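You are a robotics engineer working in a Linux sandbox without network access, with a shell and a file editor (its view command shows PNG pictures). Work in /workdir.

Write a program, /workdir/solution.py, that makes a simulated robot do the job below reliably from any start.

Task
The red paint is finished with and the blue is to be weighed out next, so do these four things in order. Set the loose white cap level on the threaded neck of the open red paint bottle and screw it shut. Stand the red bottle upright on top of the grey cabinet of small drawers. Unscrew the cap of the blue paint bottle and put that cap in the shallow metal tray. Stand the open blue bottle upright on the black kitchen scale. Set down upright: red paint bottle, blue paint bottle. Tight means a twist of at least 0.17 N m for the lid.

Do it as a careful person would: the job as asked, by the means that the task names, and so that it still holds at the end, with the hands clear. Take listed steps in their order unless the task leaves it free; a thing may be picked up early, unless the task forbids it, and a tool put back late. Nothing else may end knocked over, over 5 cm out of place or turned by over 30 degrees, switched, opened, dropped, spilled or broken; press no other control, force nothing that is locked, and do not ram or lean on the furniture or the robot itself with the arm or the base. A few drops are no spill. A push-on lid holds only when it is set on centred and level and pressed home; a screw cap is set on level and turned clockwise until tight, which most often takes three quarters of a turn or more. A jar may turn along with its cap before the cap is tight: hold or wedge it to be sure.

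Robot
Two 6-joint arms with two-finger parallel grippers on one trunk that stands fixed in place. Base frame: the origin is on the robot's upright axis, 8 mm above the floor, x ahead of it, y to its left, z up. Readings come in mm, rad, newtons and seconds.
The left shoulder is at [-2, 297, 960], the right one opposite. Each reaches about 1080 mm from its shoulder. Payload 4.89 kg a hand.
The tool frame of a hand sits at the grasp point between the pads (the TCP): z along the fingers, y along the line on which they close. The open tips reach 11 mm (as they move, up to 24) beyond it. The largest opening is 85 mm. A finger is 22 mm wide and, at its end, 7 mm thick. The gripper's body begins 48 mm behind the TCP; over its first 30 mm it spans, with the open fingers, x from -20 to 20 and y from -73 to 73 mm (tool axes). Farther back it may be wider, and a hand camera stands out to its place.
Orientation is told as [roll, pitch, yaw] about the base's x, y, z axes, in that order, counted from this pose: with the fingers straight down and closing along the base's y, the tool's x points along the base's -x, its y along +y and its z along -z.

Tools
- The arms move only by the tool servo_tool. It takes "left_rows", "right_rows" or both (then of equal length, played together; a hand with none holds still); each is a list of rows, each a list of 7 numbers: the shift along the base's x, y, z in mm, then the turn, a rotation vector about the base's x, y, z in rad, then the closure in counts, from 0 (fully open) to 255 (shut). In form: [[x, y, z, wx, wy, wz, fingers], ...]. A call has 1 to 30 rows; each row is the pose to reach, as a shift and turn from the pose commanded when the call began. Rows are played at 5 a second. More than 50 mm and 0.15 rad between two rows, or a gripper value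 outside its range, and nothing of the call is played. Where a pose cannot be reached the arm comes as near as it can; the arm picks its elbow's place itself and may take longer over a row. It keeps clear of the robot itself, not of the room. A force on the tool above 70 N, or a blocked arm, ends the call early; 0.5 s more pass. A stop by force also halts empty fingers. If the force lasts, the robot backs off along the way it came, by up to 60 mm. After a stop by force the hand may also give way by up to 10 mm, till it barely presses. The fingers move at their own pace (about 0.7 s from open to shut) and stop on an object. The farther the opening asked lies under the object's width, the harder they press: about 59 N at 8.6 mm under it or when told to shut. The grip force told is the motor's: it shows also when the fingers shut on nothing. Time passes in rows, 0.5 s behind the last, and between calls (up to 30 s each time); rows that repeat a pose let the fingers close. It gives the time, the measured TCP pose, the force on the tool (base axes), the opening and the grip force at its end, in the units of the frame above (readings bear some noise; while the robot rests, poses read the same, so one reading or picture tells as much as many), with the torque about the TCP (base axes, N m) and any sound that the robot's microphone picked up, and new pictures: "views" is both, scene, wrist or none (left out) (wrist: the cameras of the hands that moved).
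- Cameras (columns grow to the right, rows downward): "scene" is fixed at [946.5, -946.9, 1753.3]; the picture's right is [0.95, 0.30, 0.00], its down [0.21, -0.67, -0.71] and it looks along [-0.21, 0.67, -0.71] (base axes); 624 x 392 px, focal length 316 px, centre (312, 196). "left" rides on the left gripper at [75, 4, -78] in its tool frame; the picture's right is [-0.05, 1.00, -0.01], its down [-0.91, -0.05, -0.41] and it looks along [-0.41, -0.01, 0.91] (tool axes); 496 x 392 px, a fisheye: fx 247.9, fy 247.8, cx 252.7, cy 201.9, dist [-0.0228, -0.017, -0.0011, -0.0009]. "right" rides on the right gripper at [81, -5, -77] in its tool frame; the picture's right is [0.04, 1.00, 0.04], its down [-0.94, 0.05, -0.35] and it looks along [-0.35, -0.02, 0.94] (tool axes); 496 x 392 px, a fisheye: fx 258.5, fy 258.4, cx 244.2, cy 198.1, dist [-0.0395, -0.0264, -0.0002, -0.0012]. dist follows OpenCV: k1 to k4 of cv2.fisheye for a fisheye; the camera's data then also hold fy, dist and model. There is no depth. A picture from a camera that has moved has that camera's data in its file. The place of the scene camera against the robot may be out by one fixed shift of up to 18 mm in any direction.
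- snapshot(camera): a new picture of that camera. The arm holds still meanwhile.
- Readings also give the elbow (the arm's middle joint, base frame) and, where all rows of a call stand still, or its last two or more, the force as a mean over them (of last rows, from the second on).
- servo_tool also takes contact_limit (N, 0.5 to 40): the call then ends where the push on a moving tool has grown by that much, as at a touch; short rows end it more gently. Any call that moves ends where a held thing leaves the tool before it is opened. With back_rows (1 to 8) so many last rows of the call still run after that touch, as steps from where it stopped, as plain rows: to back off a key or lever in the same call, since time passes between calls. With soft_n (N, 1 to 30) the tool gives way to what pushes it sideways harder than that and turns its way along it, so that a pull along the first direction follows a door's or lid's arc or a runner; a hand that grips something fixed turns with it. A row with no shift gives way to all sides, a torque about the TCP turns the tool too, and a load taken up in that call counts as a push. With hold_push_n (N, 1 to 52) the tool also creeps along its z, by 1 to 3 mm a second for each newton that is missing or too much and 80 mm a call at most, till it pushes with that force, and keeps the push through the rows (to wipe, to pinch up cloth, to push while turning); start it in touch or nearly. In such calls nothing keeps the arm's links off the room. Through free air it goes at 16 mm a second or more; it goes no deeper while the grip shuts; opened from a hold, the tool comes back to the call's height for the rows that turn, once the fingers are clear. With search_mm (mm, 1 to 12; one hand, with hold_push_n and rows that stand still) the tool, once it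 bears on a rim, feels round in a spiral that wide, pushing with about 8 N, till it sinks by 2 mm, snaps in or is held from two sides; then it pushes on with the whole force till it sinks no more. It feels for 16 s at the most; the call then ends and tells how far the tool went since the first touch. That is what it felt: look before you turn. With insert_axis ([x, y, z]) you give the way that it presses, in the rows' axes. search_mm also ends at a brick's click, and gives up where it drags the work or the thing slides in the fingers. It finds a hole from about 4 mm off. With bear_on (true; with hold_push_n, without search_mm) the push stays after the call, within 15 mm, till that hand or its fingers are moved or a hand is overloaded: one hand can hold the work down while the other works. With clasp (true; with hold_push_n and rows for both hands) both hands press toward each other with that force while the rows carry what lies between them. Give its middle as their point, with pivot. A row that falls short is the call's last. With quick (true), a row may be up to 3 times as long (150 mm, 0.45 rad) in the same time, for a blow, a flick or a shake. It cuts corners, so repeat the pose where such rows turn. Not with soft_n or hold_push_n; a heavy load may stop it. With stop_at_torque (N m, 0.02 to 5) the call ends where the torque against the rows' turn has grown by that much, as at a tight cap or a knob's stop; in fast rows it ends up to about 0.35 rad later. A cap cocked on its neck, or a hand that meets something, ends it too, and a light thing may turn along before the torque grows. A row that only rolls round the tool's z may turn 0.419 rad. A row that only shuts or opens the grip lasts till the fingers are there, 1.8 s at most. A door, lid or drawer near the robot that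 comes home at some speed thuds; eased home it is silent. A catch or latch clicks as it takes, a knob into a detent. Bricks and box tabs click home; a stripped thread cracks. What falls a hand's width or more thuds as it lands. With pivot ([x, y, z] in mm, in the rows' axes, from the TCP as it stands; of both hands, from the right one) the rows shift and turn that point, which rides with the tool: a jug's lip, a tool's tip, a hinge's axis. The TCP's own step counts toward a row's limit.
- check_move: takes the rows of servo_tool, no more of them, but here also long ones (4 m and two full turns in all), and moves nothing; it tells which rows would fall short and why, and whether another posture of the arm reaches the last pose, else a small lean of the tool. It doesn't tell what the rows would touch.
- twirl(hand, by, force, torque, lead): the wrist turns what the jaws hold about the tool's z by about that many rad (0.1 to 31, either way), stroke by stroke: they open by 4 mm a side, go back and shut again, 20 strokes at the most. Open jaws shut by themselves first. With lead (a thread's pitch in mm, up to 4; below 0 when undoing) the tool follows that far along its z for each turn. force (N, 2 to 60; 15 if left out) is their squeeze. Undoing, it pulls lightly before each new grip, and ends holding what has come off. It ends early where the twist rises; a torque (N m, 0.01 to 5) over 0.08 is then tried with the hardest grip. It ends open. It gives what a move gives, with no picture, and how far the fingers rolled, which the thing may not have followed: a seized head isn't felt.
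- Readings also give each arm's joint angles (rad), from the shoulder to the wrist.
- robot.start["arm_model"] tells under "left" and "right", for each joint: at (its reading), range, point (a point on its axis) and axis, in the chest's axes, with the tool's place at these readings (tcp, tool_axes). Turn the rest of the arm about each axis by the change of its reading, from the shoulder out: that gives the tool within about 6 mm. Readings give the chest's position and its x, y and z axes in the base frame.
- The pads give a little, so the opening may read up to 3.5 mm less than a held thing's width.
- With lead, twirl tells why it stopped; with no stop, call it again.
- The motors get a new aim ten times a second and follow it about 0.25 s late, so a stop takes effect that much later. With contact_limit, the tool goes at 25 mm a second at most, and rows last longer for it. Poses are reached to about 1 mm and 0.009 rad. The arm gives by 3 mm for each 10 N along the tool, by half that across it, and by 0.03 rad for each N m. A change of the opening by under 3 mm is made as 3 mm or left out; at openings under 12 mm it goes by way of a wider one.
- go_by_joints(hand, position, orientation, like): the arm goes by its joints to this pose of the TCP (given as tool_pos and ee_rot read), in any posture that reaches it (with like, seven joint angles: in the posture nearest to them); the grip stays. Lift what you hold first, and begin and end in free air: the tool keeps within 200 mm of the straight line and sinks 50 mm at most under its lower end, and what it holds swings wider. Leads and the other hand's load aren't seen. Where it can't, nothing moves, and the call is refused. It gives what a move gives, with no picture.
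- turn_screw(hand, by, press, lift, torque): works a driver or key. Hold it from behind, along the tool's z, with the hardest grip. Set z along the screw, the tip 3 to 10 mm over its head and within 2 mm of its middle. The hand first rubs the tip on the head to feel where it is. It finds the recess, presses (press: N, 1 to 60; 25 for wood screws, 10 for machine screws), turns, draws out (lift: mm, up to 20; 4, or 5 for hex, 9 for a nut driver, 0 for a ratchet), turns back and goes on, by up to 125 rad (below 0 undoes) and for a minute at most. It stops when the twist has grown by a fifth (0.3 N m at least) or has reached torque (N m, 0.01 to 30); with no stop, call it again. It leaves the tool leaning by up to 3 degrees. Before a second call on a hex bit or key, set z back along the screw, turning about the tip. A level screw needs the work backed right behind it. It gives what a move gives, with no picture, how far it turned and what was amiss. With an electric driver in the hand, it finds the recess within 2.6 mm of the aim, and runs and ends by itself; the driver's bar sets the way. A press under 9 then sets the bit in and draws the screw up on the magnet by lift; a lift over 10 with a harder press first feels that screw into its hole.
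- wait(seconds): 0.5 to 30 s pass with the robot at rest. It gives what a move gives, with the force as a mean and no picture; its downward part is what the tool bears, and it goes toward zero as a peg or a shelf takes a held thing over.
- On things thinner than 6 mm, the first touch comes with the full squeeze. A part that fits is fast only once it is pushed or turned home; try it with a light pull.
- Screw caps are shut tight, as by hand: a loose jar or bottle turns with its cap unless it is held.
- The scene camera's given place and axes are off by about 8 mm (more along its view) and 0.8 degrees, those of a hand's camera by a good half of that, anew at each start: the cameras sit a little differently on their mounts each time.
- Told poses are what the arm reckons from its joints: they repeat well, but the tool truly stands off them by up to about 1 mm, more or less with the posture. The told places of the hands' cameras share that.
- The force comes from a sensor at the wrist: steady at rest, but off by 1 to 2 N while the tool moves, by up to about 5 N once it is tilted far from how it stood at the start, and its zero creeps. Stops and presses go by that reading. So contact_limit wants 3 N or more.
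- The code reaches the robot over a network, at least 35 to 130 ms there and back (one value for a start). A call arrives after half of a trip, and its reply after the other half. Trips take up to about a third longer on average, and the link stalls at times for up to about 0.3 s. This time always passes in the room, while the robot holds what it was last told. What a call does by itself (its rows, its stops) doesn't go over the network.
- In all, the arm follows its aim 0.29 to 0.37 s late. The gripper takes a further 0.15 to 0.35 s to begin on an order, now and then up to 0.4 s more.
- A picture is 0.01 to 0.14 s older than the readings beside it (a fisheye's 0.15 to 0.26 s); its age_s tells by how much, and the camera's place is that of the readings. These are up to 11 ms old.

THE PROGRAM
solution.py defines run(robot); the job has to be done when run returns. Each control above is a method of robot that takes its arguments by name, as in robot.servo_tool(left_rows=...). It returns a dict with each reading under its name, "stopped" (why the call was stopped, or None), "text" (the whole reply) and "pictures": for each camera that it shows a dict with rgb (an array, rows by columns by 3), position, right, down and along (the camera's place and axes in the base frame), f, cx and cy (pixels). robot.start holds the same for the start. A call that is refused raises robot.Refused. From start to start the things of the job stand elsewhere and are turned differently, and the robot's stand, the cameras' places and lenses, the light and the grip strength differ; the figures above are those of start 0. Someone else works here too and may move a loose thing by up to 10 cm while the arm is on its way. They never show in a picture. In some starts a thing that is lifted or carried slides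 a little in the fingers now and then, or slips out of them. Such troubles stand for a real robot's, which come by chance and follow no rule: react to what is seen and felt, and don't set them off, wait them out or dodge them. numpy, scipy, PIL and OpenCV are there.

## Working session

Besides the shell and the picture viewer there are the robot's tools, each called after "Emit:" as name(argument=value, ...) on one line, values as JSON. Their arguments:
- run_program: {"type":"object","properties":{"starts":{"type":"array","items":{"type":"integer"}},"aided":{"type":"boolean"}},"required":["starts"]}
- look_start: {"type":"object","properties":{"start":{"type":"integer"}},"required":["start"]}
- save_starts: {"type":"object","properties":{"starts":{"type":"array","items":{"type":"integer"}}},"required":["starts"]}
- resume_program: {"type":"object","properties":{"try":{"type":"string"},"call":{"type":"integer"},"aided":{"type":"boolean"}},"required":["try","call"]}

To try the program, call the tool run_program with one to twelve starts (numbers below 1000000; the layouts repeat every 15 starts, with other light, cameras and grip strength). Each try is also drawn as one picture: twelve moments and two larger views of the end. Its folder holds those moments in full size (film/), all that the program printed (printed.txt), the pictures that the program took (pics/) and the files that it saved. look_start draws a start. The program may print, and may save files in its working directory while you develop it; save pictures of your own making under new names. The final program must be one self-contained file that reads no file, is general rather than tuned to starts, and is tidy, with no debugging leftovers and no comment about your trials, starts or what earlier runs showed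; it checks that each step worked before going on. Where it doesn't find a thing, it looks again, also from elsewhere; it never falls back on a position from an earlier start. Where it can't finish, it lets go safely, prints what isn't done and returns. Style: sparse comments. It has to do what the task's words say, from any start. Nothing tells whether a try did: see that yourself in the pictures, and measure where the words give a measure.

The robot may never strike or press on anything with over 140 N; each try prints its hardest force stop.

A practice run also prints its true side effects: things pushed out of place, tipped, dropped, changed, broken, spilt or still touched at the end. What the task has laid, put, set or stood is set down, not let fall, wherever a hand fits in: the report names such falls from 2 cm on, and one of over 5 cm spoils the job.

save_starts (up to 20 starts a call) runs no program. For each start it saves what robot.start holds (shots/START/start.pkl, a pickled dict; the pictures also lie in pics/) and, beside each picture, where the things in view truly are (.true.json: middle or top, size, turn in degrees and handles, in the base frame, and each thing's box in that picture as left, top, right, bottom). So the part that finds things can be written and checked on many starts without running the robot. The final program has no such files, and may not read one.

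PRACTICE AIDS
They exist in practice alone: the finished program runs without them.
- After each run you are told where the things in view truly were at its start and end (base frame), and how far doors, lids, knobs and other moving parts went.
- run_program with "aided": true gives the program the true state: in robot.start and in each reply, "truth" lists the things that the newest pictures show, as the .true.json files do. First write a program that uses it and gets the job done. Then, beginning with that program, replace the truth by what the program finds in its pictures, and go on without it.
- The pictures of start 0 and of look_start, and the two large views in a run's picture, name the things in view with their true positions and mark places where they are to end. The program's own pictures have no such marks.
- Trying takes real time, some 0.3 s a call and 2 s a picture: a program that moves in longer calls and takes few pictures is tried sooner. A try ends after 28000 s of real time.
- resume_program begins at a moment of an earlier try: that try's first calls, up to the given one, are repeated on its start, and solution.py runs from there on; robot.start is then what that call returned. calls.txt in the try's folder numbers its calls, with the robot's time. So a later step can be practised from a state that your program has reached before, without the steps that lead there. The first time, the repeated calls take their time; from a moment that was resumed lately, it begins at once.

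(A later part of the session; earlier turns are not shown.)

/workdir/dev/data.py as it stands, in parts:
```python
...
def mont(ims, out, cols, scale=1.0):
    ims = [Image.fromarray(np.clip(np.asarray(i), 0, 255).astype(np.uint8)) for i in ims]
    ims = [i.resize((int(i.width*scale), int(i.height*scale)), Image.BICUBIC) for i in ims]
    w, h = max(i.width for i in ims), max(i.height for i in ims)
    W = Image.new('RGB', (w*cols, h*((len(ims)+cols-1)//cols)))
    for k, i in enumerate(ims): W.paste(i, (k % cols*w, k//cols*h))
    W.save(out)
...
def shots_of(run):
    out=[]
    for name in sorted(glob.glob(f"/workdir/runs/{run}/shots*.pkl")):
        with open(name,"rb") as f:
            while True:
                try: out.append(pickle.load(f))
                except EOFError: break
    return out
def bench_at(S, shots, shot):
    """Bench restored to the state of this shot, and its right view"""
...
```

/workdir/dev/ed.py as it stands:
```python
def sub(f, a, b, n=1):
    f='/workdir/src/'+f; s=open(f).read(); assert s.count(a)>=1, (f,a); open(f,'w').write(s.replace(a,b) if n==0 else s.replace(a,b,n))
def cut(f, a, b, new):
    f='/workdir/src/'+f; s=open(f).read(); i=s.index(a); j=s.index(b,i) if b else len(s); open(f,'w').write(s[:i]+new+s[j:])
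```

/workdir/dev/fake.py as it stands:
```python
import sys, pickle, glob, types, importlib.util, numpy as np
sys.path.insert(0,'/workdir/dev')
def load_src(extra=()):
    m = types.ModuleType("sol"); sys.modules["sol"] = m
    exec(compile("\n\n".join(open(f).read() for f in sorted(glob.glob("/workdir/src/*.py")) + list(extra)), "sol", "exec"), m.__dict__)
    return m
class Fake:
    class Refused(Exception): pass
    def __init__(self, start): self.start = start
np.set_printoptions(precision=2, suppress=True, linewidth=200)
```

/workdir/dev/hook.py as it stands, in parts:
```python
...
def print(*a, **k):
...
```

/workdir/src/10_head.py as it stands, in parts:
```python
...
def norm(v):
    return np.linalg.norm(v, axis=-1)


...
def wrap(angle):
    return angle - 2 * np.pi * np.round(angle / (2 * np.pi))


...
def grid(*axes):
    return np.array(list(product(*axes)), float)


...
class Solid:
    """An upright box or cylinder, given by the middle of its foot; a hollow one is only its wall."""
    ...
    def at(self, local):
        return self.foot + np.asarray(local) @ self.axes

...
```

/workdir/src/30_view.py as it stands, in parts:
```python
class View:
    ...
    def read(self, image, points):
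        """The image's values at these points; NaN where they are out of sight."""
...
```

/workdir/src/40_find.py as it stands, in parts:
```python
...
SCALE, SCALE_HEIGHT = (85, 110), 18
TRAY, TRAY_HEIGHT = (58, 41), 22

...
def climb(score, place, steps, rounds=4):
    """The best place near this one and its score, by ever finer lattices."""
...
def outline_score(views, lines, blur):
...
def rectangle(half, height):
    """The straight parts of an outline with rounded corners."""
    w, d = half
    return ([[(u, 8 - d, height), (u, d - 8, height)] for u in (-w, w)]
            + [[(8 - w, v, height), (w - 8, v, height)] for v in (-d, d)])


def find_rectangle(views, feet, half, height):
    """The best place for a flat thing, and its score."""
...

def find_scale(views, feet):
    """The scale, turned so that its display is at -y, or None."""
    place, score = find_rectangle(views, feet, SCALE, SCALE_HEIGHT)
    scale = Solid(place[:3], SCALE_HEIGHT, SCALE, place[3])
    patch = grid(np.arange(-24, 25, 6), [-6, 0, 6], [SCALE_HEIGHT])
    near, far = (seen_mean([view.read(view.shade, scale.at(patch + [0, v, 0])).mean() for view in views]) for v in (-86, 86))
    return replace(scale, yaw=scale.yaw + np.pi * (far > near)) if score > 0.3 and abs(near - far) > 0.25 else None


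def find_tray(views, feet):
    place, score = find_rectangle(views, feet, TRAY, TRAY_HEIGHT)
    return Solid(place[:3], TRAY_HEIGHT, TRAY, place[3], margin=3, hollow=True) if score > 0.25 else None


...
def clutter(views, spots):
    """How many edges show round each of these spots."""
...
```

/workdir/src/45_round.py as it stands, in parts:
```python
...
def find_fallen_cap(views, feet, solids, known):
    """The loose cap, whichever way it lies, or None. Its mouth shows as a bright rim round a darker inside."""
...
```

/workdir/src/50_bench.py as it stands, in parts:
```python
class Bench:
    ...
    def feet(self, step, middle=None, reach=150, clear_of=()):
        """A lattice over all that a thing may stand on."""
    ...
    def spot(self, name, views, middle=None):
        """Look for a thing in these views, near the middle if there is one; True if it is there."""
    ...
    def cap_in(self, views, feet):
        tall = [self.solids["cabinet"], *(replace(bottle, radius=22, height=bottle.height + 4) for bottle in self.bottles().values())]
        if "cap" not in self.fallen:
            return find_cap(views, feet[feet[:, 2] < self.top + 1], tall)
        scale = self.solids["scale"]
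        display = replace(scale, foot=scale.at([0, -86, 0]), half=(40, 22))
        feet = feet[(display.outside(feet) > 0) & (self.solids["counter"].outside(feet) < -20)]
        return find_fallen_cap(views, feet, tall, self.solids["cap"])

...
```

```bash
cd /workdir && cat src/60_job.py; cat dev/hook.py; cat lg build.sh
```

```text
HOLD_HEIGHT = 58
CAP_GRIP = 10


class Job:
    def __init__(self, robot):
        self.rig = Rig(robot)
        self.bench, self.solids = Bench(self.rig), self.rig.solids
        self.carrier = Carrier(self.bench)
        self.holder, self.worker = self.rig.arms["left"], self.rig.arms["right"]
        self.rim_height = None
        self.tray_before = []

    # Holding a bottle while its cap is turned

    def ready_holder(self):
        """Turn the holding hand over, so that it can reach in level with its camera on top."""
        arm = self.holder
        arm.opening = 70
        arm.travel(np.array([330, 250, 1300, 0, 0, 0.0]))
        gates = grid([330, 370, 410], [60, 100], [1200, 1250], [-0.9], [1.42], [np.pi])
        swings = np.linspace(arm.joints, arm.solve(gates, flipped=True)[0], 20)
        room = arm.joint_clearance(swings.reshape(-1, 6)).reshape(20, -1).min(0)
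        arm.flip_to(gates[np.minimum(room, arm.clearance(gates, flipped=True) + 50).argmax()])

    def let_go(self):
        arm = self.holder
        if arm.opening < 70:
            arm.grip(70)
            arm.line(backed(arm.pose, 70))
        rests = grid([250, 320, 390], [200, 280, 360, 440], [1150, 1300], [-0.3, 0.2, 0.7], [0.9, 1.42, 2.0], [np.pi])
        costs = tightness(arm.clearance(rests), 30) - self.solids["counter"].outside(rests[:, :3]) / 200
        arm.travel(rests, costs + 0.1 * arm.effort(rests))

    def hold_options(self, foot, name):
        """Poses for holding a bottle there, how cramped they are for both hands, and which would cover the loose cap."""
        holder, worker = self.holder, self.worker
        poses = poses_at(foot + HOLD_HEIGHT * UP, grid(HEADINGS, [np.pi / 2 - 0.06], [np.pi]))
        turning = np.vstack([poses_at(foot + z * UP, grid(HEADINGS[1::2], [0], [0])) for z in (110, 150)])
        room = np.min([holder.clearance(backed(poses, back), ignore=(name, "cap", "counter"), opening=70, others=NOBODY)
                       for back in (0, 35, 70)], 0)
        costs, covers = tightness(room), np.zeros(len(poses), bool)
        for i in np.nonzero(costs < 100)[0]:
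            centres, radii = holder.spheres(holder.solve(poses[i:i + 1])[0], 70, NO_LOAD)
            links = centres[0, :17], radii[:17]
            costs[i] += tightness(np.sort(worker.clearance(turning, others=links, ignore=(name,), opening=40))[2])
            if costs[i] < 100 and "cap" in self.solids and self.rig.carried != "cap":
                held = np.vstack([centres[0], foot + [[0], [40], [80]] * UP]), np.r_[radii, 25, 25, 25]
                fetching = self.carrier.low_grasps(self.solids["cap"].foot)
                covers[i] = np.sort(self.carrier.cramp("cap", fetching, (name,), held))[2] > 2
        return poses, costs + 0.9 * covers, covers

    def make_room(self, name):
        """Carry the bottle to the nearest place where both hands can work on it, unless it stands well."""
        foot = self.solids[name].foot
        best, best_cost = foot, min(100, self.hold_options(foot, name)[1].min() - 1)
        for spot in self.bench.free_spots(name):
            cost = norm(spot - foot) / 400
            if cost < best_cost and norm(spot - self.holder.base) < 950:
                cost += self.hold_options(spot, name)[1].min()
                if cost < best_cost:
                    cost += self.carrier.cramp(name, self.carrier.bottle_grasps(spot)).min()
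                if cost < best_cost:
                    best, best_cost = spot, cost
        if best_cost == 100:
            raise Trouble(f"there is no room to hold the {name} bottle")
        if best is not foot:
            self.carrier.move_bottle(name, [best])
        self.watch(name)

    def watch(self, name):
        """Check from straight above, and from across the holding hand, that the bottle has kept its place."""
        foot = self.solids[name].foot
        holds, costs, _ = self.hold_options(foot, name)
        poses = poses_at(foot + 190 * UP, grid(HEADINGS, [0], [0]))
        facing = np.abs(wrap(HEADINGS - holds[costs.argmin(), 3] - np.pi))
        self.worker.travel(poses, tightness(self.worker.clearance(poses)) + facing + 0.15 * self.worker.effort(poses))
        if not self.bench.spot(name, [self.bench.shoot()], foot) or norm(self.solids[name].foot - foot) > 10:
            raise Trouble(f"the {name} bottle has moved")

    def hold(self, name):
        arm = self.holder
        poses, costs, _ = self.hold_options(self.solids[name].foot, name)
        pose = poses[arm.travel(backed(poses, 70), costs + 0.05 * arm.effort(poses))]
        self.watch(name)
        arm.reach_in(np.r_[self.solids[name].foot + HOLD_HEIGHT * UP, pose[3:]], 55)
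        if not 29 < arm.grip(0) < 41:
            raise Trouble(f"the {name} bottle is not held")
        self.watch(name)

    # Caps

    def touch_top(self, name):
        foot = self.solids[name].foot
        return self.bench.touch([foot + 102 * UP], 16, (name,))

    def twirl(self, by, torque):
        arm = self.worker
        reply = self.rig.call("twirl", hand=arm.name, by=by, force=30, lead=4.0 if by > 0 else -4.0, torque=torque)
        arm.resync()
        arm.opening = arm.width
        return reply["stopped"] or ""

    def unscrew(self, name):
        """Take the cap off a held bottle."""
        arm, top = self.worker, self.touch_top(name)
        arm.grip(42)
        if arm.feel((top + CAP_GRIP - arm.pose[2]) * UP, 5):
            raise Trouble("the fingers did not get down beside the cap")
        if "come off" not in self.twirl(-14, 1.0) or not 20.5 < arm.grip(19) < 28:
            raise Trouble("the cap did not come off")
        foot = arm.pose[:3] - (CAP_GRIP + CAP_HEIGHT) * UP
        self.solids["cap"] = Round.posed(CAP, foot, UP, margin=3)
        self.bench.fallen.discard("cap")
        self.carrier.lift("cap", Grasp(arm.pose, foot, 0))

    def seat_cap(self, rim):
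        """Slip the cap over the neck, feeling round for it if the cap comes down on the rim."""
        arm = self.worker
        poses = poses_at(rim + 45 * UP, grid(HEADINGS, [0], [0]))
        arm.travel(poses, tightness(arm.clearance(poses, ignore=("red",))) + 0.3 * arm.effort(poses))
        touched = arm.feel(-33 * UP)
        print("seat", touched, arm.position - rim)
        if touched and arm.position[2] > rim[2] + 21:
            arm.play([arm.pose] * 3, hold_push_n=8, search_mm=7)
            print("searched", arm.position - rim)
        if not touched or arm.position[2] > rim[2] + 21:
            arm.line(np.r_[rim + 45 * UP, arm.pose[3:]])
            raise Trouble("the cap did not go onto the neck")
        self.carrier.release(rim, 8)
        del self.solids["cap"]

    def tray_poses(self, spots, busy):
        """Poses, as upright as the reach allows, that put the cap down on these spots; their spots and their costs."""
        arm, options = self.worker, []
        for lean in np.arange(0, 1.25, 0.15):
            angles = grid(HEADINGS, [lean], HEADINGS[::2] if lean else [0])
            places = np.repeat(spots, len(angles), 0)
            poses = backed(np.c_[places + 12 * np.sin(lean) * UP, np.tile(angles, (len(spots), 1))], CAP_GRIP + CAP_HEIGHT)
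            room = np.min([arm.clearance(shifted(poses, z * UP), opening=31, load=NO_LOAD) for z in (0, 20, 45)], 0)
            places, poses, room = places[room > 0], poses[room > 0], room[room > 0]
            if len(poses):
                fingers = sum(busy(places + side * tool_axes(poses)[:, :, 1] * [1, 1, 0]) for side in (-18, 18))
                costs = tightness(room, 8) + 3 * lean + 0.1 * arm.effort(poses) + busy(places) + fingers / 6
                options.append((poses, places, costs))
                if costs.min() < 3 * lean + 1.2:
                    break
        if not options:
            raise Trouble("the tray is out of reach")
        return [np.concatenate(part) for part in zip(*options)]

    def view_tray(self):
        facing = self.solids["counter"].yaw + np.pi / 2
        views = [self.bench.locate("tray", 260, facing + turn, 0.45) for turn in (0, -1.5)]
        self.bench.spot("tray", views, self.solids["tray"].foot)
        return views

    def lay_in_tray(self):
        arm, tray, views = self.worker, self.solids["tray"], self.tray_before
        spots = tray.at(grid(np.arange(-36, 37, 12), np.arange(-18, 19, 12), [3]))
        least, usual = np.percentile(clutter(views, spots), [0, 50])
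        for allowed in (6, 6, 15):
            poses, places, costs = self.tray_poses(spots, lambda spots: (clutter(views, spots) - least) / (usual - least))
            chosen = arm.travel(shifted(poses, 45 * UP), costs)
            if stands_still(self.bench.shoot(), tray) < 0.12:
                raise Trouble("the tray has moved")
            if not arm.feel(-55 * UP):
                raise Trouble("the tray was not felt")
            print("tray at", arm.position[2] - poses[chosen, 2], arm.pose[3:])
            if arm.position[2] < poses[chosen, 2] + allowed:
                self.carrier.release(places[chosen], 7)
            arm.line(shifted(poses[chosen], 45 * UP))
            if not self.rig.carried:
                return
            spots = spots[norm(spots - places[chosen]) > 18]
        raise Trouble("the cap does not go down into the tray")

    def cap_in_tray(self):
        """True if a cap shows in the tray where none showed before."""
        views = self.view_tray()
        spots = self.solids["tray"].at(grid(*[np.arange(10 - half, half - 9, 3) for half in TRAY], [2]))
        growth = clutter(views, spots) - clutter(self.tray_before, spots)
        cap = find_fallen_cap(views, spots[growth > np.percentile(growth, 75)], [], self.solids["cap"])
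        print("in tray", cap and (cap.foot, cap.up, cap.quality), self.solids["cap"].foot)
        return bool(cap)

    # The steps

    def survey(self):
        self.bench.find_furniture()
        if not self.holder.flipped:
            self.ready_holder()
        self.let_go()
        self.bench.explore()

    def cap_red(self):
        arm = self.worker
        self.carrier.stand_up("red")
        self.make_room("red")
        top = self.touch_top("red")
        self.rim_height = self.rim_height or top
        capped = top > self.rim_height + 2
        if not capped and "cap" in self.bench.fallen:
            self.carrier.stand_up("cap")
        _, costs, covers = self.hold_options(self.solids["red"].foot, "red")
        if covers[costs.argmin()] and not capped:
            self.carrier.pick_cap()
        self.watch("red")
        self.hold("red")
        if capped:
            self.unscrew("red")
        elif not self.rig.carried:
            self.carrier.pick_cap()
        self.seat_cap(np.r_[self.solids["red"].foot[:2], self.rim_height])
        outcome = self.twirl(12, 0.32)
        arm.grip(42)
        arm.line(shifted(arm.pose, 30 * UP))
        proud = self.touch_top("red") - self.rim_height
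        print("top over rim", proud, self.rim_height - self.bench.top)
        arm.line(shifted(arm.pose, 40 * UP))
        if "rose to the torque" not in outcome or not 2 < proud < 5.2:
            raise Trouble("the cap is not screwed home")

    def shelve_red(self):
        cabinet = self.solids["cabinet"]
        self.let_go()
        self.carrier.stand_up("red")
        if cabinet.outside(self.solids["red"].foot) > -30:
            self.carrier.move_bottle("red", cabinet.at(grid([0, -50, 50, -100, 100], [-10], [cabinet.height])))

    def uncap_blue(self):
        if "cap" in self.bench.fallen and self.cap_in_tray():
            return
        self.tray_before = self.view_tray()
        if "cap" in self.solids:
            self.bench.locate("cap")
            self.carrier.pick_cap()
        else:
            self.carrier.stand_up("blue")
            self.make_room("blue")
            self.hold("blue")
            self.unscrew("blue")
        self.lay_in_tray()
        if not self.cap_in_tray():
            print("NOT SEEN IN TRAY: x")

    def weigh_blue(self):
        self.let_go()
        self.carrier.stand_up("blue")
        self.bench.locate("scale", 420)
        pan = self.solids["scale"].at([0, 18, SCALE_HEIGHT])
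        if norm(self.solids["blue"].foot - pan) > 35:
            self.carrier.move_bottle("blue", [pan], "scale")

    def recover(self):
        """Empty both hands safely and bring them clear."""
        arm, name = self.worker, self.rig.carried
        if name:
            self.solids[name].foot = np.r_[arm.position[:2], self.bench.top]
            if arm.empty:
                self.rig.carried, arm.load = None, NO_LOAD
                self.bench.fallen.add(name)
            else:
                self.carrier.put(name, self.bench.free_spots(name)[:40:4])
        arm.grip(max(arm.width, min(arm.width + 20, 60)))
        if arm.clearance(arm.pose[None]) < 15:
            arm.line(backed(arm.pose, 70))
        if "counter" in self.solids and self.holder.flipped:
            self.let_go()
            self.bench.take_stock(self.bench.overview(), *self.bench.fallen & {"cap"})

    def attempt(self, step):
        for _ in range(5):
            try:
                step()
                return True
            except Trouble as trouble:
                print(f"{step.__name__}: {trouble}")
            for _ in range(3):
                try:
                    self.recover()
                    break
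                except Trouble as trouble:
                    print(f"recovering: {trouble}")
        return False


def run(robot):
    job = Job(robot)
    steps = [(job.survey, "finding the things"),
             (job.cap_red, "screwing the cap on the red bottle"),
             (job.shelve_red, "standing the red bottle on the cabinet"),
             (job.uncap_blue, "putting the blue bottle's cap in the tray"),
             (job.weigh_blue, "standing the blue bottle on the scale")]
    for i, (step, _) in enumerate(steps):
        if not job.attempt(step):
            print("Not done:", "; ".join(text for _, text in steps[i:]))
            return
    print("Done.")
import traceback as _tb, time as _time, pickle as _pickle, builtins as _builtins
np.set_printoptions(precision=1, suppress=True, linewidth=200)
_call, _LOG = Rig.call, open("log.txt", "w")
TRUTH, SHOTS = {}, []


def print(*a, **k):
    a = [round(float(x), 2) if isinstance(x, (float, np.floating)) else x for x in a]
    if "file" not in k:
        _builtins.print("PRINT", *a, file=_LOG, flush=True)
        if not (str(a[0]).endswith(":") or ": " in str(a[0]) or a[0] == "Done."):
            return
    _builtins.print(*a, **k)


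def _logged(self, tool, **arguments):
    where = [f.name for f in _tb.extract_stack()[:-1] if f.filename.endswith("solution.py")][2:]
    self.count = getattr(self, "count", 0) + 1
    try:
        reply = _call(self, tool, **arguments)
    except Trouble as t:
        print(self.count, tool, "REFUSED", t, file=_LOG, flush=True)
        raise
    hand = arguments.get("hand") or ("left" if "left_rows" in arguments else "right")
    r = self.reply
    a = lambda k: np.array(r[f"{hand}_{k}"])
    extra = {k: v for k, v in arguments.items() if not k.endswith("rows") and k not in ("like", "orientation", "position", "hand", "views", "contact_limit")}
    stop = (reply.get("stopped") or "")
    stop = "touch" if "force on the tool changed" in stop else stop
    print(self.count, f"t{r['time']:.0f}", ">".join(w for w in where if w not in ("play", "follow", "_spot_logged", "spot")), hand[0], len(arguments.get(hand + "_rows", [])), extra or "",
          a("tool_pos").round().astype(int), "w", a("grip_width"), "gf", int(a("finger_force")), "STOP " + stop if stop else "", file=_LOG)
    text = " | ".join(l for l in reply["text"].split("\n") if l.strip() and not l.startswith(("left_", "right_", "chest", "time", "picture", "left joints allow", "right joints allow", "stopped in row")))
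    if text:
        print("    TEXT", text[:400], file=_LOG)
    if not reply.get("stopped") and tool == "servo_tool" and "hold_push_n" not in arguments:
        arm = self.arms[hand]
        goal = arm.aim + arguments[hand + "_rows"][-1][:3]
        if norm(goal - a("tool_pos")) > 2.5:
            print("    SHORT", goal, np.round(a("joint angles"), 2).tolist(), a("ee_rot"), file=_LOG)
    if reply.get("pictures"):
        SHOTS.append(dict(n=self.count, where=where, reply={k: v for k, v in self.reply.items() if k != "arm_model"}, carried=self.carried,
                          solids={k: vars(s).copy() for k, s in self.solids.items()}, mount=_BENCH[0].mount.copy(), pose=self.arms["right"].pose.copy()))
        with open(f"shots{len(SHOTS) // 45 or ''}.pkl", "ab") as f:
            _pickle.dump(SHOTS[-1] if len(SHOTS) > 1 else dict(SHOTS[-1], start=self.robot.start), f)
    for t in reply.get("truth", []):
        if t["name"] in ("red paint bottle", "blue paint bottle", "lid", "scrap tray", "kitchen scale"):
            c = np.array(t["centre"], float)
            near = norm(c - r["right_tool_pos"]) < 70 and self.carried
            if t["name"] == "lid" and not near and t["tilt"] < 3 and abs(c[2] - 893) < 20:
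                continue
            if near:
                w = self.arms["right"]
                v = ((c - w.position) @ w.axes).round()
                key, state = "held " + t["name"], (v, t["tilt"])
            else:
                key, state = t["name"] + (str(int(c[2] > 1000)) if t["name"] == "lid" else ""), (c, t["tilt"])
            old = TRUTH.get(key)
            if old is None or norm(old[0] - state[0]) > 2.5 or abs(old[1] - state[1]) > 2:
                TRUTH[key] = state
                print("    truth", key, state[0], "tilt", state[1], file=_LOG)
    _LOG.flush()
    return reply


Rig.call = _logged
_spot, _init, _BENCH = Bench.spot, Bench.__init__, []


def _init_logged(self, rig):
    _init(self, rig)
    _BENCH.append(self)


def _spot_logged(self, name, views, middle=None):
    ok = _spot(self, name, views, middle)
    s = self.solids.get(name)
    print("    spot", name, ok, s.foot if s else "", " ".join(f"{k}:{b.foot.round().astype(int)[:2]}h{b.hue:.0f}{'c' if b.capped else 'o'}{b.quality:.2f}" for k, b in self.bottles().items()) if name == "bottles" else round(getattr(s, "quality", 0), 2), file=_LOG, flush=True)
    return ok


Bench.spot, Bench.__init__ = _spot_logged, _init_logged
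#!/bin/bash
# lg RUN_startS from to
awk -v a=${2:-0} -v b=${3:-9999} '/^[0-9]/{n=$1} n>=a && n<=b' /workdir/runs/$1/log.txt | cut -c1-${4:-170}
#!/bin/bash
cd /workdir
python3 - "$@" <<'PY'
import glob, sys
parts = [open(f).read().strip("\n") for f in sorted(glob.glob("src/*.py")) + sys.argv[1:]]
open("solution.py", "w").write("\n\n\n".join(parts) + "\n")
PY
python3 -m py_compile solution.py && wc -l solution.py
```

```bash
cd /workdir && for s in 22 23 25 26 27 28; do echo == $s; grep "PRINT\|SHORT\|REFUSED" runs/022_start$s/log.txt | cut -c1-200; tail -1 runs/022_start$s/calls.txt | cut -c1-100; done; ls runs/022_start28; cat runs/022_start28/printed.txt | tail -30 | cut -c1-220
```

```text
== 22
PRINT seat True [-0.3  0.5 25.7]
PRINT searched [-0.3 -0.1 16.3]
PRINT top over rim 3.7 98.0
PRINT tray at 1.3 [-0.8  0.   0. ]
PRINT in tray (array([  494.9, -1083.4,   806.2]), array([0., 0., 1.]), np.float64(0.3562414029523977)) [  493.8 -1082.6   807.2]
PRINT Done.
171 532.7 s servo_tool
== 23
PRINT seat True [-0.3  0.2 15.3]
PRINT top over rim 3.4 97.9
PRINT tray at 7.8 [11.8  0.1 -3.1]
PRINT tray at 3.3 [12.3  0.1 -4.2]
PRINT in tray (array([ 997.9, -574.9,  795.8]), array([0., 0., 1.]), np.float64(0.4740244342619574)) [ 996.  -576.6  796.8]
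PRINT weigh_blue: the load has slipped out of the fingers
PRINT Done.
185 557.6 s servo_tool
== 25
PRINT seat True [-0.1 -0.  26.2]
PRINT searched [ 1.4 -0.1 16.8]
PRINT top over rim 3.3 98.1
PRINT tray at 0.7 [1.8 0.  0. ]
PRINT in tray (array([ 605.2, -981.8,  798. ]), array([0., 0., 1.]), np.float64(0.4253342911557387)) [ 603.9 -981.   799. ]
PRINT Done.
150 478.3 s servo_tool
== 26
PRINT seat True [-0.6 -0.  25.7]
PRINT searched [ 1.  -1.  16.1]
PRINT top over rim 3.5 98.0
PRINT tray at 0.57 [ 5.8  0.4 -3.1]
PRINT in tray (array([1069.6, -422.7,  801.6]), array([0., 0., 1.]), np.float64(0.32942682332999146)) [1066.5 -421.4  802.6]
PRINT Done.
164 525.9 s servo_tool
== 27
PRINT seat True [-0.4 -0.2 25.9]
PRINT searched [ 0.9 -0.2 16.4]
PRINT top over rim 3.6 98.1
PRINT tray at 8.37 [ 5.5  0.4 -3.1]
PRINT tray at 0.97 [ 5.8  0.4 -3.1]
PRINT in tray (array([1061.9, -430.5,  806.9]), array([0., 0., 1.]), np.float64(0.3313429331370103)) [1058.3 -427.2  807.9]
PRINT Done.
166 518.8 s servo_tool
== 28
PRINT seat True [-0.1 -0.1 17.5]
PRINT top over rim 3.8 98.0
PRINT tray at 8.0 [0.5 0.  0. ]
PRINT tray at 9.1 [0. 0. 0.]
PRINT tray at 4.4 [ 2.9  0.1 -3.1]
PRINT in tray (array([  488.4, -1072.9,   809.2]), array([0., 0., 1.]), np.float64(0.4495622349513657)) [  488.6 -1072.1   810.2]
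PRINT Done.
170 543.6 s servo_tool
calls.txt
film
film.png
log.txt
pics
printed.txt
shots.pkl
solution.py
Done.
```

```bash
cd /workdir && cat dev/data.py dev/show.py dev/ed.py dev/resume.py; ls dev
```

```text
import pickle, glob, re, numpy as np
from PIL import Image
def datasets():
    out = {}
    for f in sorted(glob.glob("/workdir/runs/00[89]_start*/data.pkl")):
        out[int(re.search(r"start(\d+)", f).group(1))] = pickle.load(open(f, "rb"))
    return dict(sorted(out.items()))
def mont(ims, out, cols, scale=1.0):
    ims = [Image.fromarray(np.clip(np.asarray(i), 0, 255).astype(np.uint8)) for i in ims]
    ims = [i.resize((int(i.width*scale), int(i.height*scale)), Image.BICUBIC) for i in ims]
    w, h = max(i.width for i in ims), max(i.height for i in ims)
    W = Image.new('RGB', (w*cols, h*((len(ims)+cols-1)//cols)))
    for k, i in enumerate(ims): W.paste(i, (k % cols*w, k//cols*h))
    W.save(out)
from fake import *
def views_of(S, d, mount=None):
    """(start views dict, list of (tag, view))"""
    rig = S.Rig(Fake(d["start"]))
    def bodies():
        b = [a.body() for a in rig.arms.values()]
        return np.vstack([x[0] for x in b]), np.concatenate([x[1] for x in b])
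    mounts = {c: np.zeros(6) for c in ("scene", "left", "right")}
    if mount is not None: mounts["right"] = mount
    first = {c: S.View(d["start"]["pictures"][c], bodies(), mounts[c]) for c in mounts}
    out = []
    for s in d.get("shots", []):
        rig.reply = {**rig.reply, **s["reply"]}
        out.append((s["tag"], S.View(s["pic"], bodies(), mounts[s["name"]])))
    return first, out
def true_cab(S, T):
    top = T["small parts cabinet top"]
    return S.Solid(np.array(top["top"]) - 300 * S.UP, 300, (200, 80), np.radians(top["yaw"]))
def grey_of(S,v,cab):
    return np.nanmedian(v.read(v.rgb,cab.at(S.grid(np.arange(-230,730,15),np.arange(-300,-100,15),[0]))),0)
def paint_of(S,v,cab,foot):
    grey=grey_of(S,v,cab)
    ch=S.chroma(v,grey); ch=np.float32(np.dstack([ch.real,ch.imag]))
    col=np.nanmedian(v.read(ch,foot+S.grid([-5,0,5],[-5,0,5],[50,60])),0)@[1,1j]
    return S.paint_map(v,grey,col)
def shots_of(run):
    out=[]
    for name in sorted(glob.glob(f"/workdir/runs/{run}/shots*.pkl")):
        with open(name,"rb") as f:
            while True:
                try: out.append(pickle.load(f))
                except EOFError: break
    return out
def bench_at(S, shots, shot):
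    """Bench restored to the state of this shot, and its right view"""
    rig=S.Rig(Fake(shots[0]["start"])); b=S.Bench(rig)
    rig.reply={**rig.reply, **shot["reply"]}
    rig.solids.clear()
    for k,v in shot["solids"].items():
        cls=S.Round if "colour" in v or k=="cap" else S.Solid
        rig.solids[k]=cls(**{a:x for a,x in v.items() if a in cls.__dataclass_fields__})
    rig.carried=shot["carried"]; b.mount[:]=shot["mount"]; b.arm.pose=shot["pose"]
    v=b.views()[0]; v.balance(b.feet(15, clear_of=("scale","tray")))
    return b,v
import sys
from data import *
# show.py run cols scale n1 n2 ...
sh=shots_of(sys.argv[1]); ns=[int(x) for x in sys.argv[4:]]
mont([next(iter(s["reply"]["pictures"].values()))["rgb"] for n in ns for s in sh if s["n"]==n],"/workdir/tmp/m.png",int(sys.argv[2]),float(sys.argv[3]))
def sub(f, a, b, n=1):
    f='/workdir/src/'+f; s=open(f).read(); assert s.count(a)>=1, (f,a); open(f,'w').write(s.replace(a,b) if n==0 else s.replace(a,b,n))
def cut(f, a, b, new):
    f='/workdir/src/'+f; s=open(f).read(); i=s.index(a); j=s.index(b,i) if b else len(s); open(f,'w').write(s[:i]+new+s[j:])
def restore(robot, run_name, n):
    """A Job as it stood at the last shot up to call n of that run."""
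    import sys
    sys.path.insert(0, "/workdir/dev")
    shots = []
    with open(f"/workdir/runs/{run_name}/shots.pkl", "rb") as f:
        while True:
            try:
                shots.append(_pickle.load(f))
            except EOFError:
                break

    class Fake:
        start = shots[0]["start"]
    job = Job(Fake)
    shot = [s for s in shots if s["n"] <= n][-1]
    rig = job.rig
    rig.robot, rig.reply = robot, {**rig.reply, **robot.start}
    rig.solids.clear()
    for k, v in shot["solids"].items():
        cls = Round if "colour" in v or k == "cap" else Solid
        rig.solids[k] = cls(**{a: x for a, x in v.items() if a in cls.__dataclass_fields__})
    job.bench.mount[:] = shot["mount"]
    for arm in rig.arms.values():
        a, b, c = Rotation.from_matrix(arm.axes @ DOWN).as_euler("ZYZ")
        arm.pose = np.r_[arm.position, wrap(a + np.pi), b, wrap(c + np.pi)]
        if b < 0.02:
            arm.pose[3:] = wrap(a + c), 0, 0
        assert np.abs(tool_axes(arm.pose) - arm.axes).max() < 0.03
        arm.aim, arm.aim_axes, arm.opening = arm.position, arm.axes, arm.width
    job.holder.flipped = True
    job.holder.opening = 70 if job.holder.width > 60 else 0
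    return job
base.py
cam.py
collect.py
data.py
dbg.py
dbg2.py
dbg3.py
dbg4.py
e1.py
e2.py
e3.py
e4.py
e5.py
ed.py
fake.py
hook.py
kin.py
mont.py
r1.py
r2.py
resume.py
show.py
sim.py
sim_patch.py
t_bot.py
t_cab.py
t_cab2.py
t_cal.py
t_cap.py
t_cap2.py
t_cap3.py
t_cap4.py
t_cap5.py
t_cap6.py
t_capdata.py
t_col.py
t_fall.py
t_fall2.py
t_fall3.py
t_over.py
t_prof.py
t_rect.py
t_rest.py
t_round.py
t_stand.py
t_tray.py
```

```bash
cd /workdir && ./lg 022_start28 125 175 200
```

```text
125 t381 uncap_blue>unscrew>touch_top>touch>line r 3  [ 427 -369  947] w 0.0 gf 45 
126 t382 uncap_blue>unscrew>grip r 1  [ 427 -369  947] w 42.0 gf 0 
127 t387 uncap_blue>unscrew>feel r 19  [ 427 -368  918] w 42.0 gf 0 
128 t419 uncap_blue>unscrew>twirl r 0 {'by': -14, 'force': 30, 'lead': -4.0, 'torque': 1.0} [ 427 -369  929] w 23.5 gf 56 STOP it has come off its thread and is still held
    TEXT fingers rolled: -7.156 | strokes: 3 | stopped: it has come off its thread and is still held
129 t420 uncap_blue>unscrew>grip r 1  [ 427 -369  929] w 23.5 gf 29 
130 t422 uncap_blue>unscrew>lift>line r 3  [ 427 -369  947] w 23.5 gf 30 
    truth held lid [ 0.  0. 18.] tilt 0
131 t429 uncap_blue>lay_in_tray>travel r 26  [  512 -1075   881] w 23.5 gf 30 
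    truth held scrap tray [10. -8. 63.] tilt 0
132 t430 uncap_blue>lay_in_tray>shoot r 1  [  512 -1074   881] w 23.5 gf 29 
133 t436 uncap_blue>lay_in_tray>feel r 30  [  512 -1075   844] w 23.5 gf 30 STOP touch
    truth held scrap tray [11. -8. 26.] tilt 0
PRINT tray at 8.0 [0.5 0.  0. ]
134 t437 uncap_blue>lay_in_tray>line r 5  [  512 -1074   880] w 23.5 gf 29 
    truth held scrap tray [11. -9. 62.] tilt 0
135 t441 uncap_blue>lay_in_tray>travel r 8  [  522 -1100   880] w 23.5 gf 29 
    truth held scrap tray [15. 12. 62.] tilt 0
136 t442 uncap_blue>lay_in_tray>shoot r 1  [  522 -1100   880] w 23.5 gf 30 
137 t446 uncap_blue>lay_in_tray>feel r 30  [  522 -1100   845] w 23.5 gf 29 STOP touch
    truth held scrap tray [15. 13. 27.] tilt 0
PRINT tray at 9.1 [0. 0. 0.]
138 t448 uncap_blue>lay_in_tray>line r 5  [  521 -1100   881] w 23.5 gf 29 
    truth held scrap tray [14. 13. 63.] tilt 0
139 t452 uncap_blue>lay_in_tray>travel r 6  [  492 -1073   883] w 23.5 gf 29 
    truth held scrap tray [-28. -10.  61.] tilt 0
    truth held lid [-0.  0. 18.] tilt 9
140 t454 uncap_blue>lay_in_tray>shoot r 1  [  493 -1073   883] w 23.5 gf 29 
141 t459 uncap_blue>lay_in_tray>feel r 30  [  493 -1073   842] w 23.5 gf 29 STOP touch
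    truth held scrap tray [-19. -16.  21.] tilt 0
PRINT tray at 4.4 [ 2.9  0.1 -3.1]
142 t461 uncap_blue>lay_in_tray>release>grip r 1  [  492 -1072   842] w 30.4 gf 0 
    truth scrap tray [  504. -1092.   818.] tilt 0
    truth lid0 [  488. -1072.   819.] tilt 0
143 t462 uncap_blue>lay_in_tray>line r 5  [  491 -1073   883] w 30.4 gf 0 
144 t467 uncap_blue>cap_in_tray>view_tray>locate>look_at>travel r 19  [  482 -1072   913] w 30.4 gf 0 
145 t471 uncap_blue>cap_in_tray>view_tray>locate>look_at>travel r 19  [  471 -1071   946] w 30.4 gf 0 
146 t476 uncap_blue>cap_in_tray>view_tray>locate>look_at>travel r 18  [  462 -1071   974] w 30.4 gf 0 
147 t477 uncap_blue>cap_in_tray>view_tray>locate>look_at>shoot r 1  [  462 -1071   974] w 30.4 gf 0 
    spot tray True [  501.2 -1091.    807.2] 0
148 t481 uncap_blue>cap_in_tray>view_tray>locate>look_at>travel r 17  [  515 -1049   974] w 30.4 gf 0 
149 t482 uncap_blue>cap_in_tray>view_tray>locate>look_at>shoot r 1  [  515 -1049   974] w 30.4 gf 0 
    spot tray True [  505.2 -1089.    807.2] 0
    spot tray True [  502.2 -1091.    807.2] 0
PRINT in tray (array([  488.4, -1072.9,   809.2]), array([0., 0., 1.]), np.float64(0.4495622349513657)) [  488.6 -1072.1   810.2]
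150 t485 weigh_blue>let_go>grip l 1  [ 427 -369  865] w 70.5 gf 0 
151 t487 weigh_blue>let_go>line l 7  [ 378 -320  869] w 70.5 gf 0 
152 t491 weigh_blue>let_go>travel l 15  [ 442   62 1035] w 70.5 gf 0 
153 t495 weigh_blue>let_go>travel l 14  [ 390  440 1150] w 70.5 gf 0 
154 t502 weigh_blue>stand_up>locate>look_at>travel r 25  [ 441 -361 1020] w 30.4 gf 0 
155 t503 weigh_blue>stand_up>locate>look_at>shoot r 1  [ 441 -361 1020] w 30.4 gf 0 
    spot blue True [ 426.5 -369.5  807.2] 0.89
156 t507 weigh_blue>locate>look_at>travel r 15  [ 446 -729 1136] w 30.4 gf 0 
157 t508 weigh_blue>locate>look_at>shoot r 1  [ 446 -728 1136] w 30.4 gf 0 
    spot scale True [ 424.  -750.5  807.2] 0
158 t510 weigh_blue>move_bottle>pick>grip r 1  [ 446 -728 1136] w 53.6 gf 0 
159 t514 weigh_blue>move_bottle>pick>travel r 17  [ 392 -336  972] w 53.6 gf 0 
160 t515 weigh_blue>move_bottle>pick>shoot r 1  [ 392 -336  972] w 53.6 gf 0 
    spot blue True [ 425.7 -369.1  807.2] 0.94
161 t518 weigh_blue>move_bottle>pick>reach_in>line r 6  [ 408 -352  923] w 53.6 gf 0 
162 t524 weigh_blue>move_bottle>pick>reach_in>feel r 30  [ 425 -369  874] w 53.6 gf 0 
163 t526 weigh_blue>move_bottle>pick>grip r 1  [ 425 -369  874] w 33.9 gf 53 
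164 t528 weigh_blue>move_bottle>pick>lift>line r 3  [ 425 -369  891] w 33.9 gf 53 
165 t533 weigh_blue>move_bottle>put>travel r 16  [ 419 -768  916] w 33.9 gf 53 
166 t534 weigh_blue>move_bottle>put>shoot r 1  [ 419 -768  916] w 33.9 gf 52 
167 t539 weigh_blue>move_bottle>put>feel r 22  [ 419 -768  892] w 33.9 gf 52 STOP touch
168 t540 weigh_blue>move_bottle>put>release>grip r 1  [ 419 -768  892] w 53.9 gf 0 
    truth blue paint bottle [ 419. -769.  874.] tilt 0
169 t543 weigh_blue>move_bottle>put>line r 9  [ 420 -720  990] w 53.9 gf 0 
170 t544 weigh_blue>move_bottle>put>shoot r 1  [ 420 -720  990] w 53.9 gf 0 
    spot blue True [ 419.1 -767.9  825.2] 0.95
PRINT Done.
```

View /workdir/runs/022_start28/film.png

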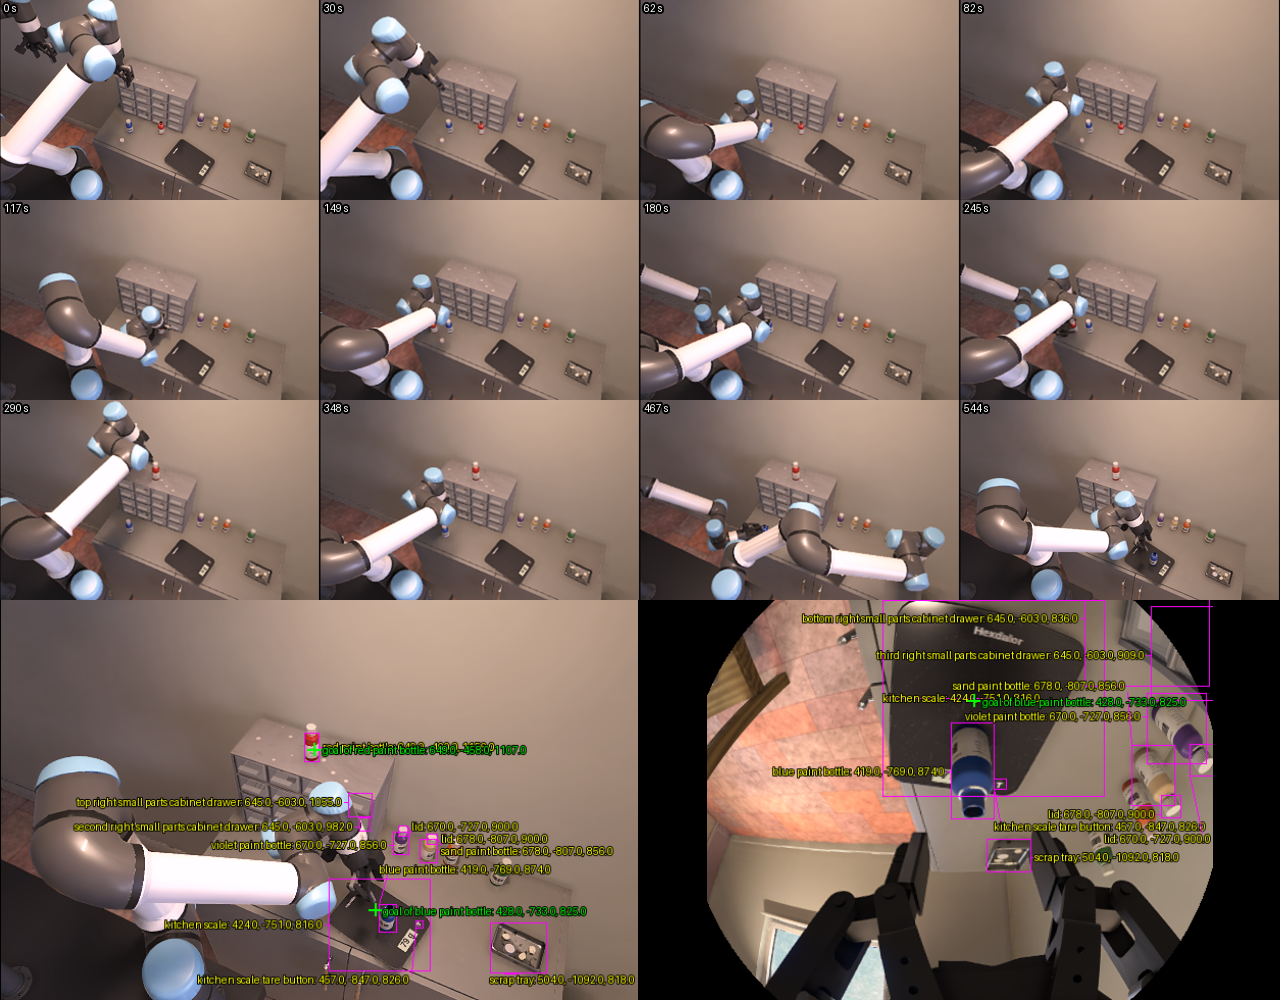

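```bash
cd /workdir/dev && python3 show.py 022_start28 3 0.9 157 147 132
```

```text
(no output)
```

View /workdir/tmp/m.png

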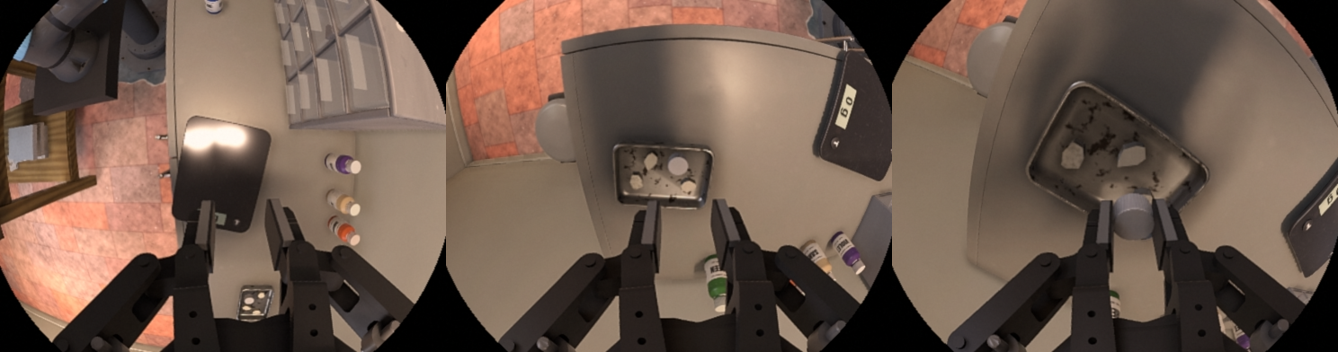

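```bash
cd /workdir/dev && cat > t_scale.py <<'E'
from data import *
import cv2
S=load_src()
ims=[]
for run in ["022_start%d"%s for s in (22,23,25,26,27,28)]:
    sh=shots_of(run)
    for s in sh:
        if s["where"][:2]==["weigh_blue","locate"]:
            b,v=bench_at(S,sh,s); sc=b.solids["scale"]
            g=S.grid(np.arange(-100,100),np.arange(-125,125),[18])
            ims.append(np.nan_to_num(v.read(v.rgb,sc.at(g))).reshape(200,250,3).transpose(1,0,2))
mont(ims,"/workdir/tmp/m.png",7,1)
E
python3 t_scale.py
```

```text
(no output)
```

View /workdir/tmp/m.png

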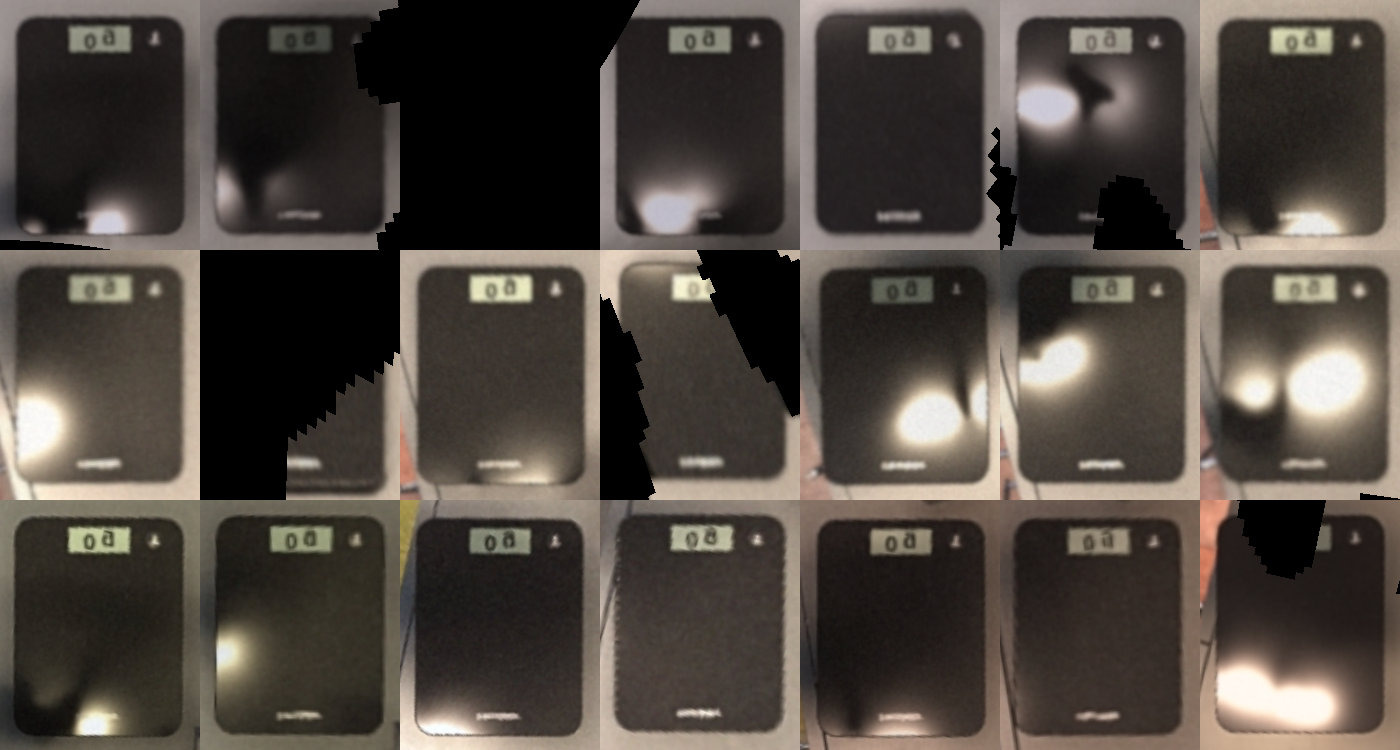

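```bash
cd /workdir/dev && python3 - <<'E'
from ed import *
cut("40_find.py", "def find_scale", "def find_tray", '''def find_scale(views, feet):
    """The scale, turned so that its display is at -y, or None."""
    place, score = find_rectangle(views, feet, SCALE, SCALE_HEIGHT)
    outline = outline_score(views, rectangle(DISPLAY, SCALE_HEIGHT), 1.0)
    scales = [Solid(place[:3], SCALE_HEIGHT, SCALE, place[3] + turn) for turn in (0, np.pi)]
    displays = [climb(outline, np.r_[scale.at(DISPLAY_AT), scale.yaw], (2, 2, 0, 0), 2)[1] for scale in scales]
    return scales[np.argmax(displays)] if score > 0.3 and np.ptp(displays) > 0.15 else None


''')
sub("40_find.py", "TRAY, TRAY_HEIGHT", "DISPLAY, DISPLAY_AT, PAN_AT = (31, 13), (0, -85, 0), (0, 18, SCALE_HEIGHT)\nTRAY, TRAY_HEIGHT")
sub("50_bench.py", "foot=scale.at([0, -86, 0]), half=(40, 22))", "foot=scale.at(DISPLAY_AT), half=np.add(DISPLAY, 9))")
sub("60_job.py", "at([0, 18, SCALE_HEIGHT])", "at(PAN_AT)")
E
cat > t_scale.py <<'E'
from data import *
import cv2
S=load_src()
for run in ["022_start%d"%s for s in (22,23,25,26,27,28)]:
    sh=shots_of(run)
    for s in sh:
        if s["where"][:2]==["weigh_blue","locate"]:
            b,v=bench_at(S,sh,s); sc=b.solids["scale"]
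            place, score = S.find_rectangle([v], b.feet(10, sc.foot, clear_of=("cabinet",))*[1,1,0]+b.top*S.UP, S.SCALE, 18)
            outline = S.outline_score([v], S.rectangle(S.DISPLAY, 18), 1.0)
            scales = [S.Solid(place[:3], 18, S.SCALE, place[3] + turn) for turn in (0, np.pi)]
            d = [S.climb(outline, np.r_[x.at(S.DISPLAY_AT), x.yaw], (2, 2, 0, 0), 2)[1] for x in scales]
            print(run[-2:], s["n"], s["where"][2][:4], "%.2f"%score, np.round(d,2), int(S.norm(place[:3]-sc.foot)), "%.1f"%S.wrap(scales[np.argmax(d)].yaw-sc.yaw))
E
python3 t_scale.py
```

```text
22 148 look 0.67 [0.79 0.19] 0 0.0
22 150 look 0.63 [0.75 0.21] 0 0.0
22 152 over 0.03 [0.04 0.  ] 143 1.9
22 154 over 0.65 [0.8  0.08] 1 0.0
22 156 over 0.75 [0.78 0.17] 2 0.0
22 158 look 0.58 [0.78 0.07] 1 -0.0
23 135 look 0.61 [0.79 0.22] 2 0.0
23 137 look 0.62 [0.76 0.12] 1 0.0
23 139 over 0.13 [0.09 0.  ] 43 1.6
23 141 over 0.63 [0.79 0.1 ] 0 0.0
23 143 over 0.29 [0.31 0.18] 5 0.0
23 146 look 0.64 [0.76 0.21] 3 -0.0
23 170 look 0.63 [0.78 0.12] 1 0.0
23 172 look 0.65 [0.77 0.18] 4 0.0
25 135 look 0.63 [0.79 0.29] 2 0.0
25 137 look 0.64 [0.77 0.09] 1 0.0
26 149 look 0.65 [0.76 0.06] 2 0.0
26 151 look 0.68 [0.77 0.15] 2 0.0
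27 151 look 0.60 [0.79 0.2 ] 3 0.0
27 153 look 0.63 [0.77 0.14] 3 0.0
28 157 look 0.50 [0.16 0.16] 1 0.0
```

```bash
cd /workdir/dev && python3 - <<'E'
from ed import *
sub("40_find.py", "np.ptp(displays) > 0.15", "max(displays) > 0.4")
E
cat > t_intray.py <<'E'
from data import *
import cv2,sys
S=load_src()
ims=[]
for run in sys.argv[1:]:
    sh=shots_of(run)
    bef=[bench_at(S,sh,s) for s in sh if s["where"][:2]==["uncap_blue","view_tray"]][-2:]
    aft=[bench_at(S,sh,s) for s in sh if s["where"][:2]==["uncap_blue","cap_in_tray"]][-2:]
    if not aft: continue
    out=[]
    for pair in (bef,aft):
        b=pair[-1][0]; views=[p[1] for p in pair]; b.spot("tray",views,b.solids["tray"].foot); t=b.solids["tray"]
        if out and np.cos(t.yaw-out[0][1].yaw)<0: t.yaw+=np.pi
        spots=t.at(S.grid(*[np.arange(10 - half, half - 9, 3) for half in S.TRAY], [2]))
        out.append((views,t,spots,S.clutter(views,spots)))
        for v in views:
            g=S.grid(np.arange(-66,66,.75),np.arange(-48,48,.75),[12])
            ims.append(np.nan_to_num(v.read(v.rgb,t.at(g))).reshape(176,128,3).transpose(1,0,2))
    known=aft[-1][0].solids["cap"]; growth=out[1][3]-out[0][3]
    c0=S.find_fallen_cap(out[0][0],out[0][2],[],known); c1=S.find_fallen_cap(out[1][0],out[1][2],[],known)
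    print(run, "before", c0 and (round(c0.quality,2),c0.up.round(1)), "after", c1 and (round(c1.quality,2), int(S.norm(c1.foot-known.foot))), "growth at cap %.2f"%growth[S.norm(out[1][2]-known.foot).argmin()], np.percentile(growth,[0,25,50,75,100]).round(2))
mont(ims,"/workdir/tmp/m.png",8,1)
E
python3 t_intray.py 022_start2{2,3,5,6,7,8}
```

```text
022_start22 before None after (np.float64(0.36), 1) growth at cap 0.13 [-0.11  0.    0.02  0.06  0.25]
022_start23 before None after (np.float64(0.47), 2) growth at cap 0.21 [-0.02  0.01  0.03  0.07  0.26]
022_start25 before (np.float64(0.24), array([-0.9, -0.4,  0. ])) after (np.float64(0.43), 1) growth at cap 0.21 [-0.06  0.02  0.06  0.11  0.27]
022_start26 before (np.float64(0.24), array([-0.9, -0.4,  0. ])) after (np.float64(0.33), 3) growth at cap 0.15 [-0.09  0.01  0.04  0.08  0.29]
022_start27 before (np.float64(0.27), array([ 0.5,  0.9, -0. ])) after (np.float64(0.33), 4) growth at cap 0.14 [-0.12 -0.01  0.03  0.06  0.18]
022_start28 before (np.float64(0.24), array([0., 0., 1.])) after (np.float64(0.45), 1) growth at cap 0.17 [-0.07 -0.01  0.03  0.09  0.25]
```

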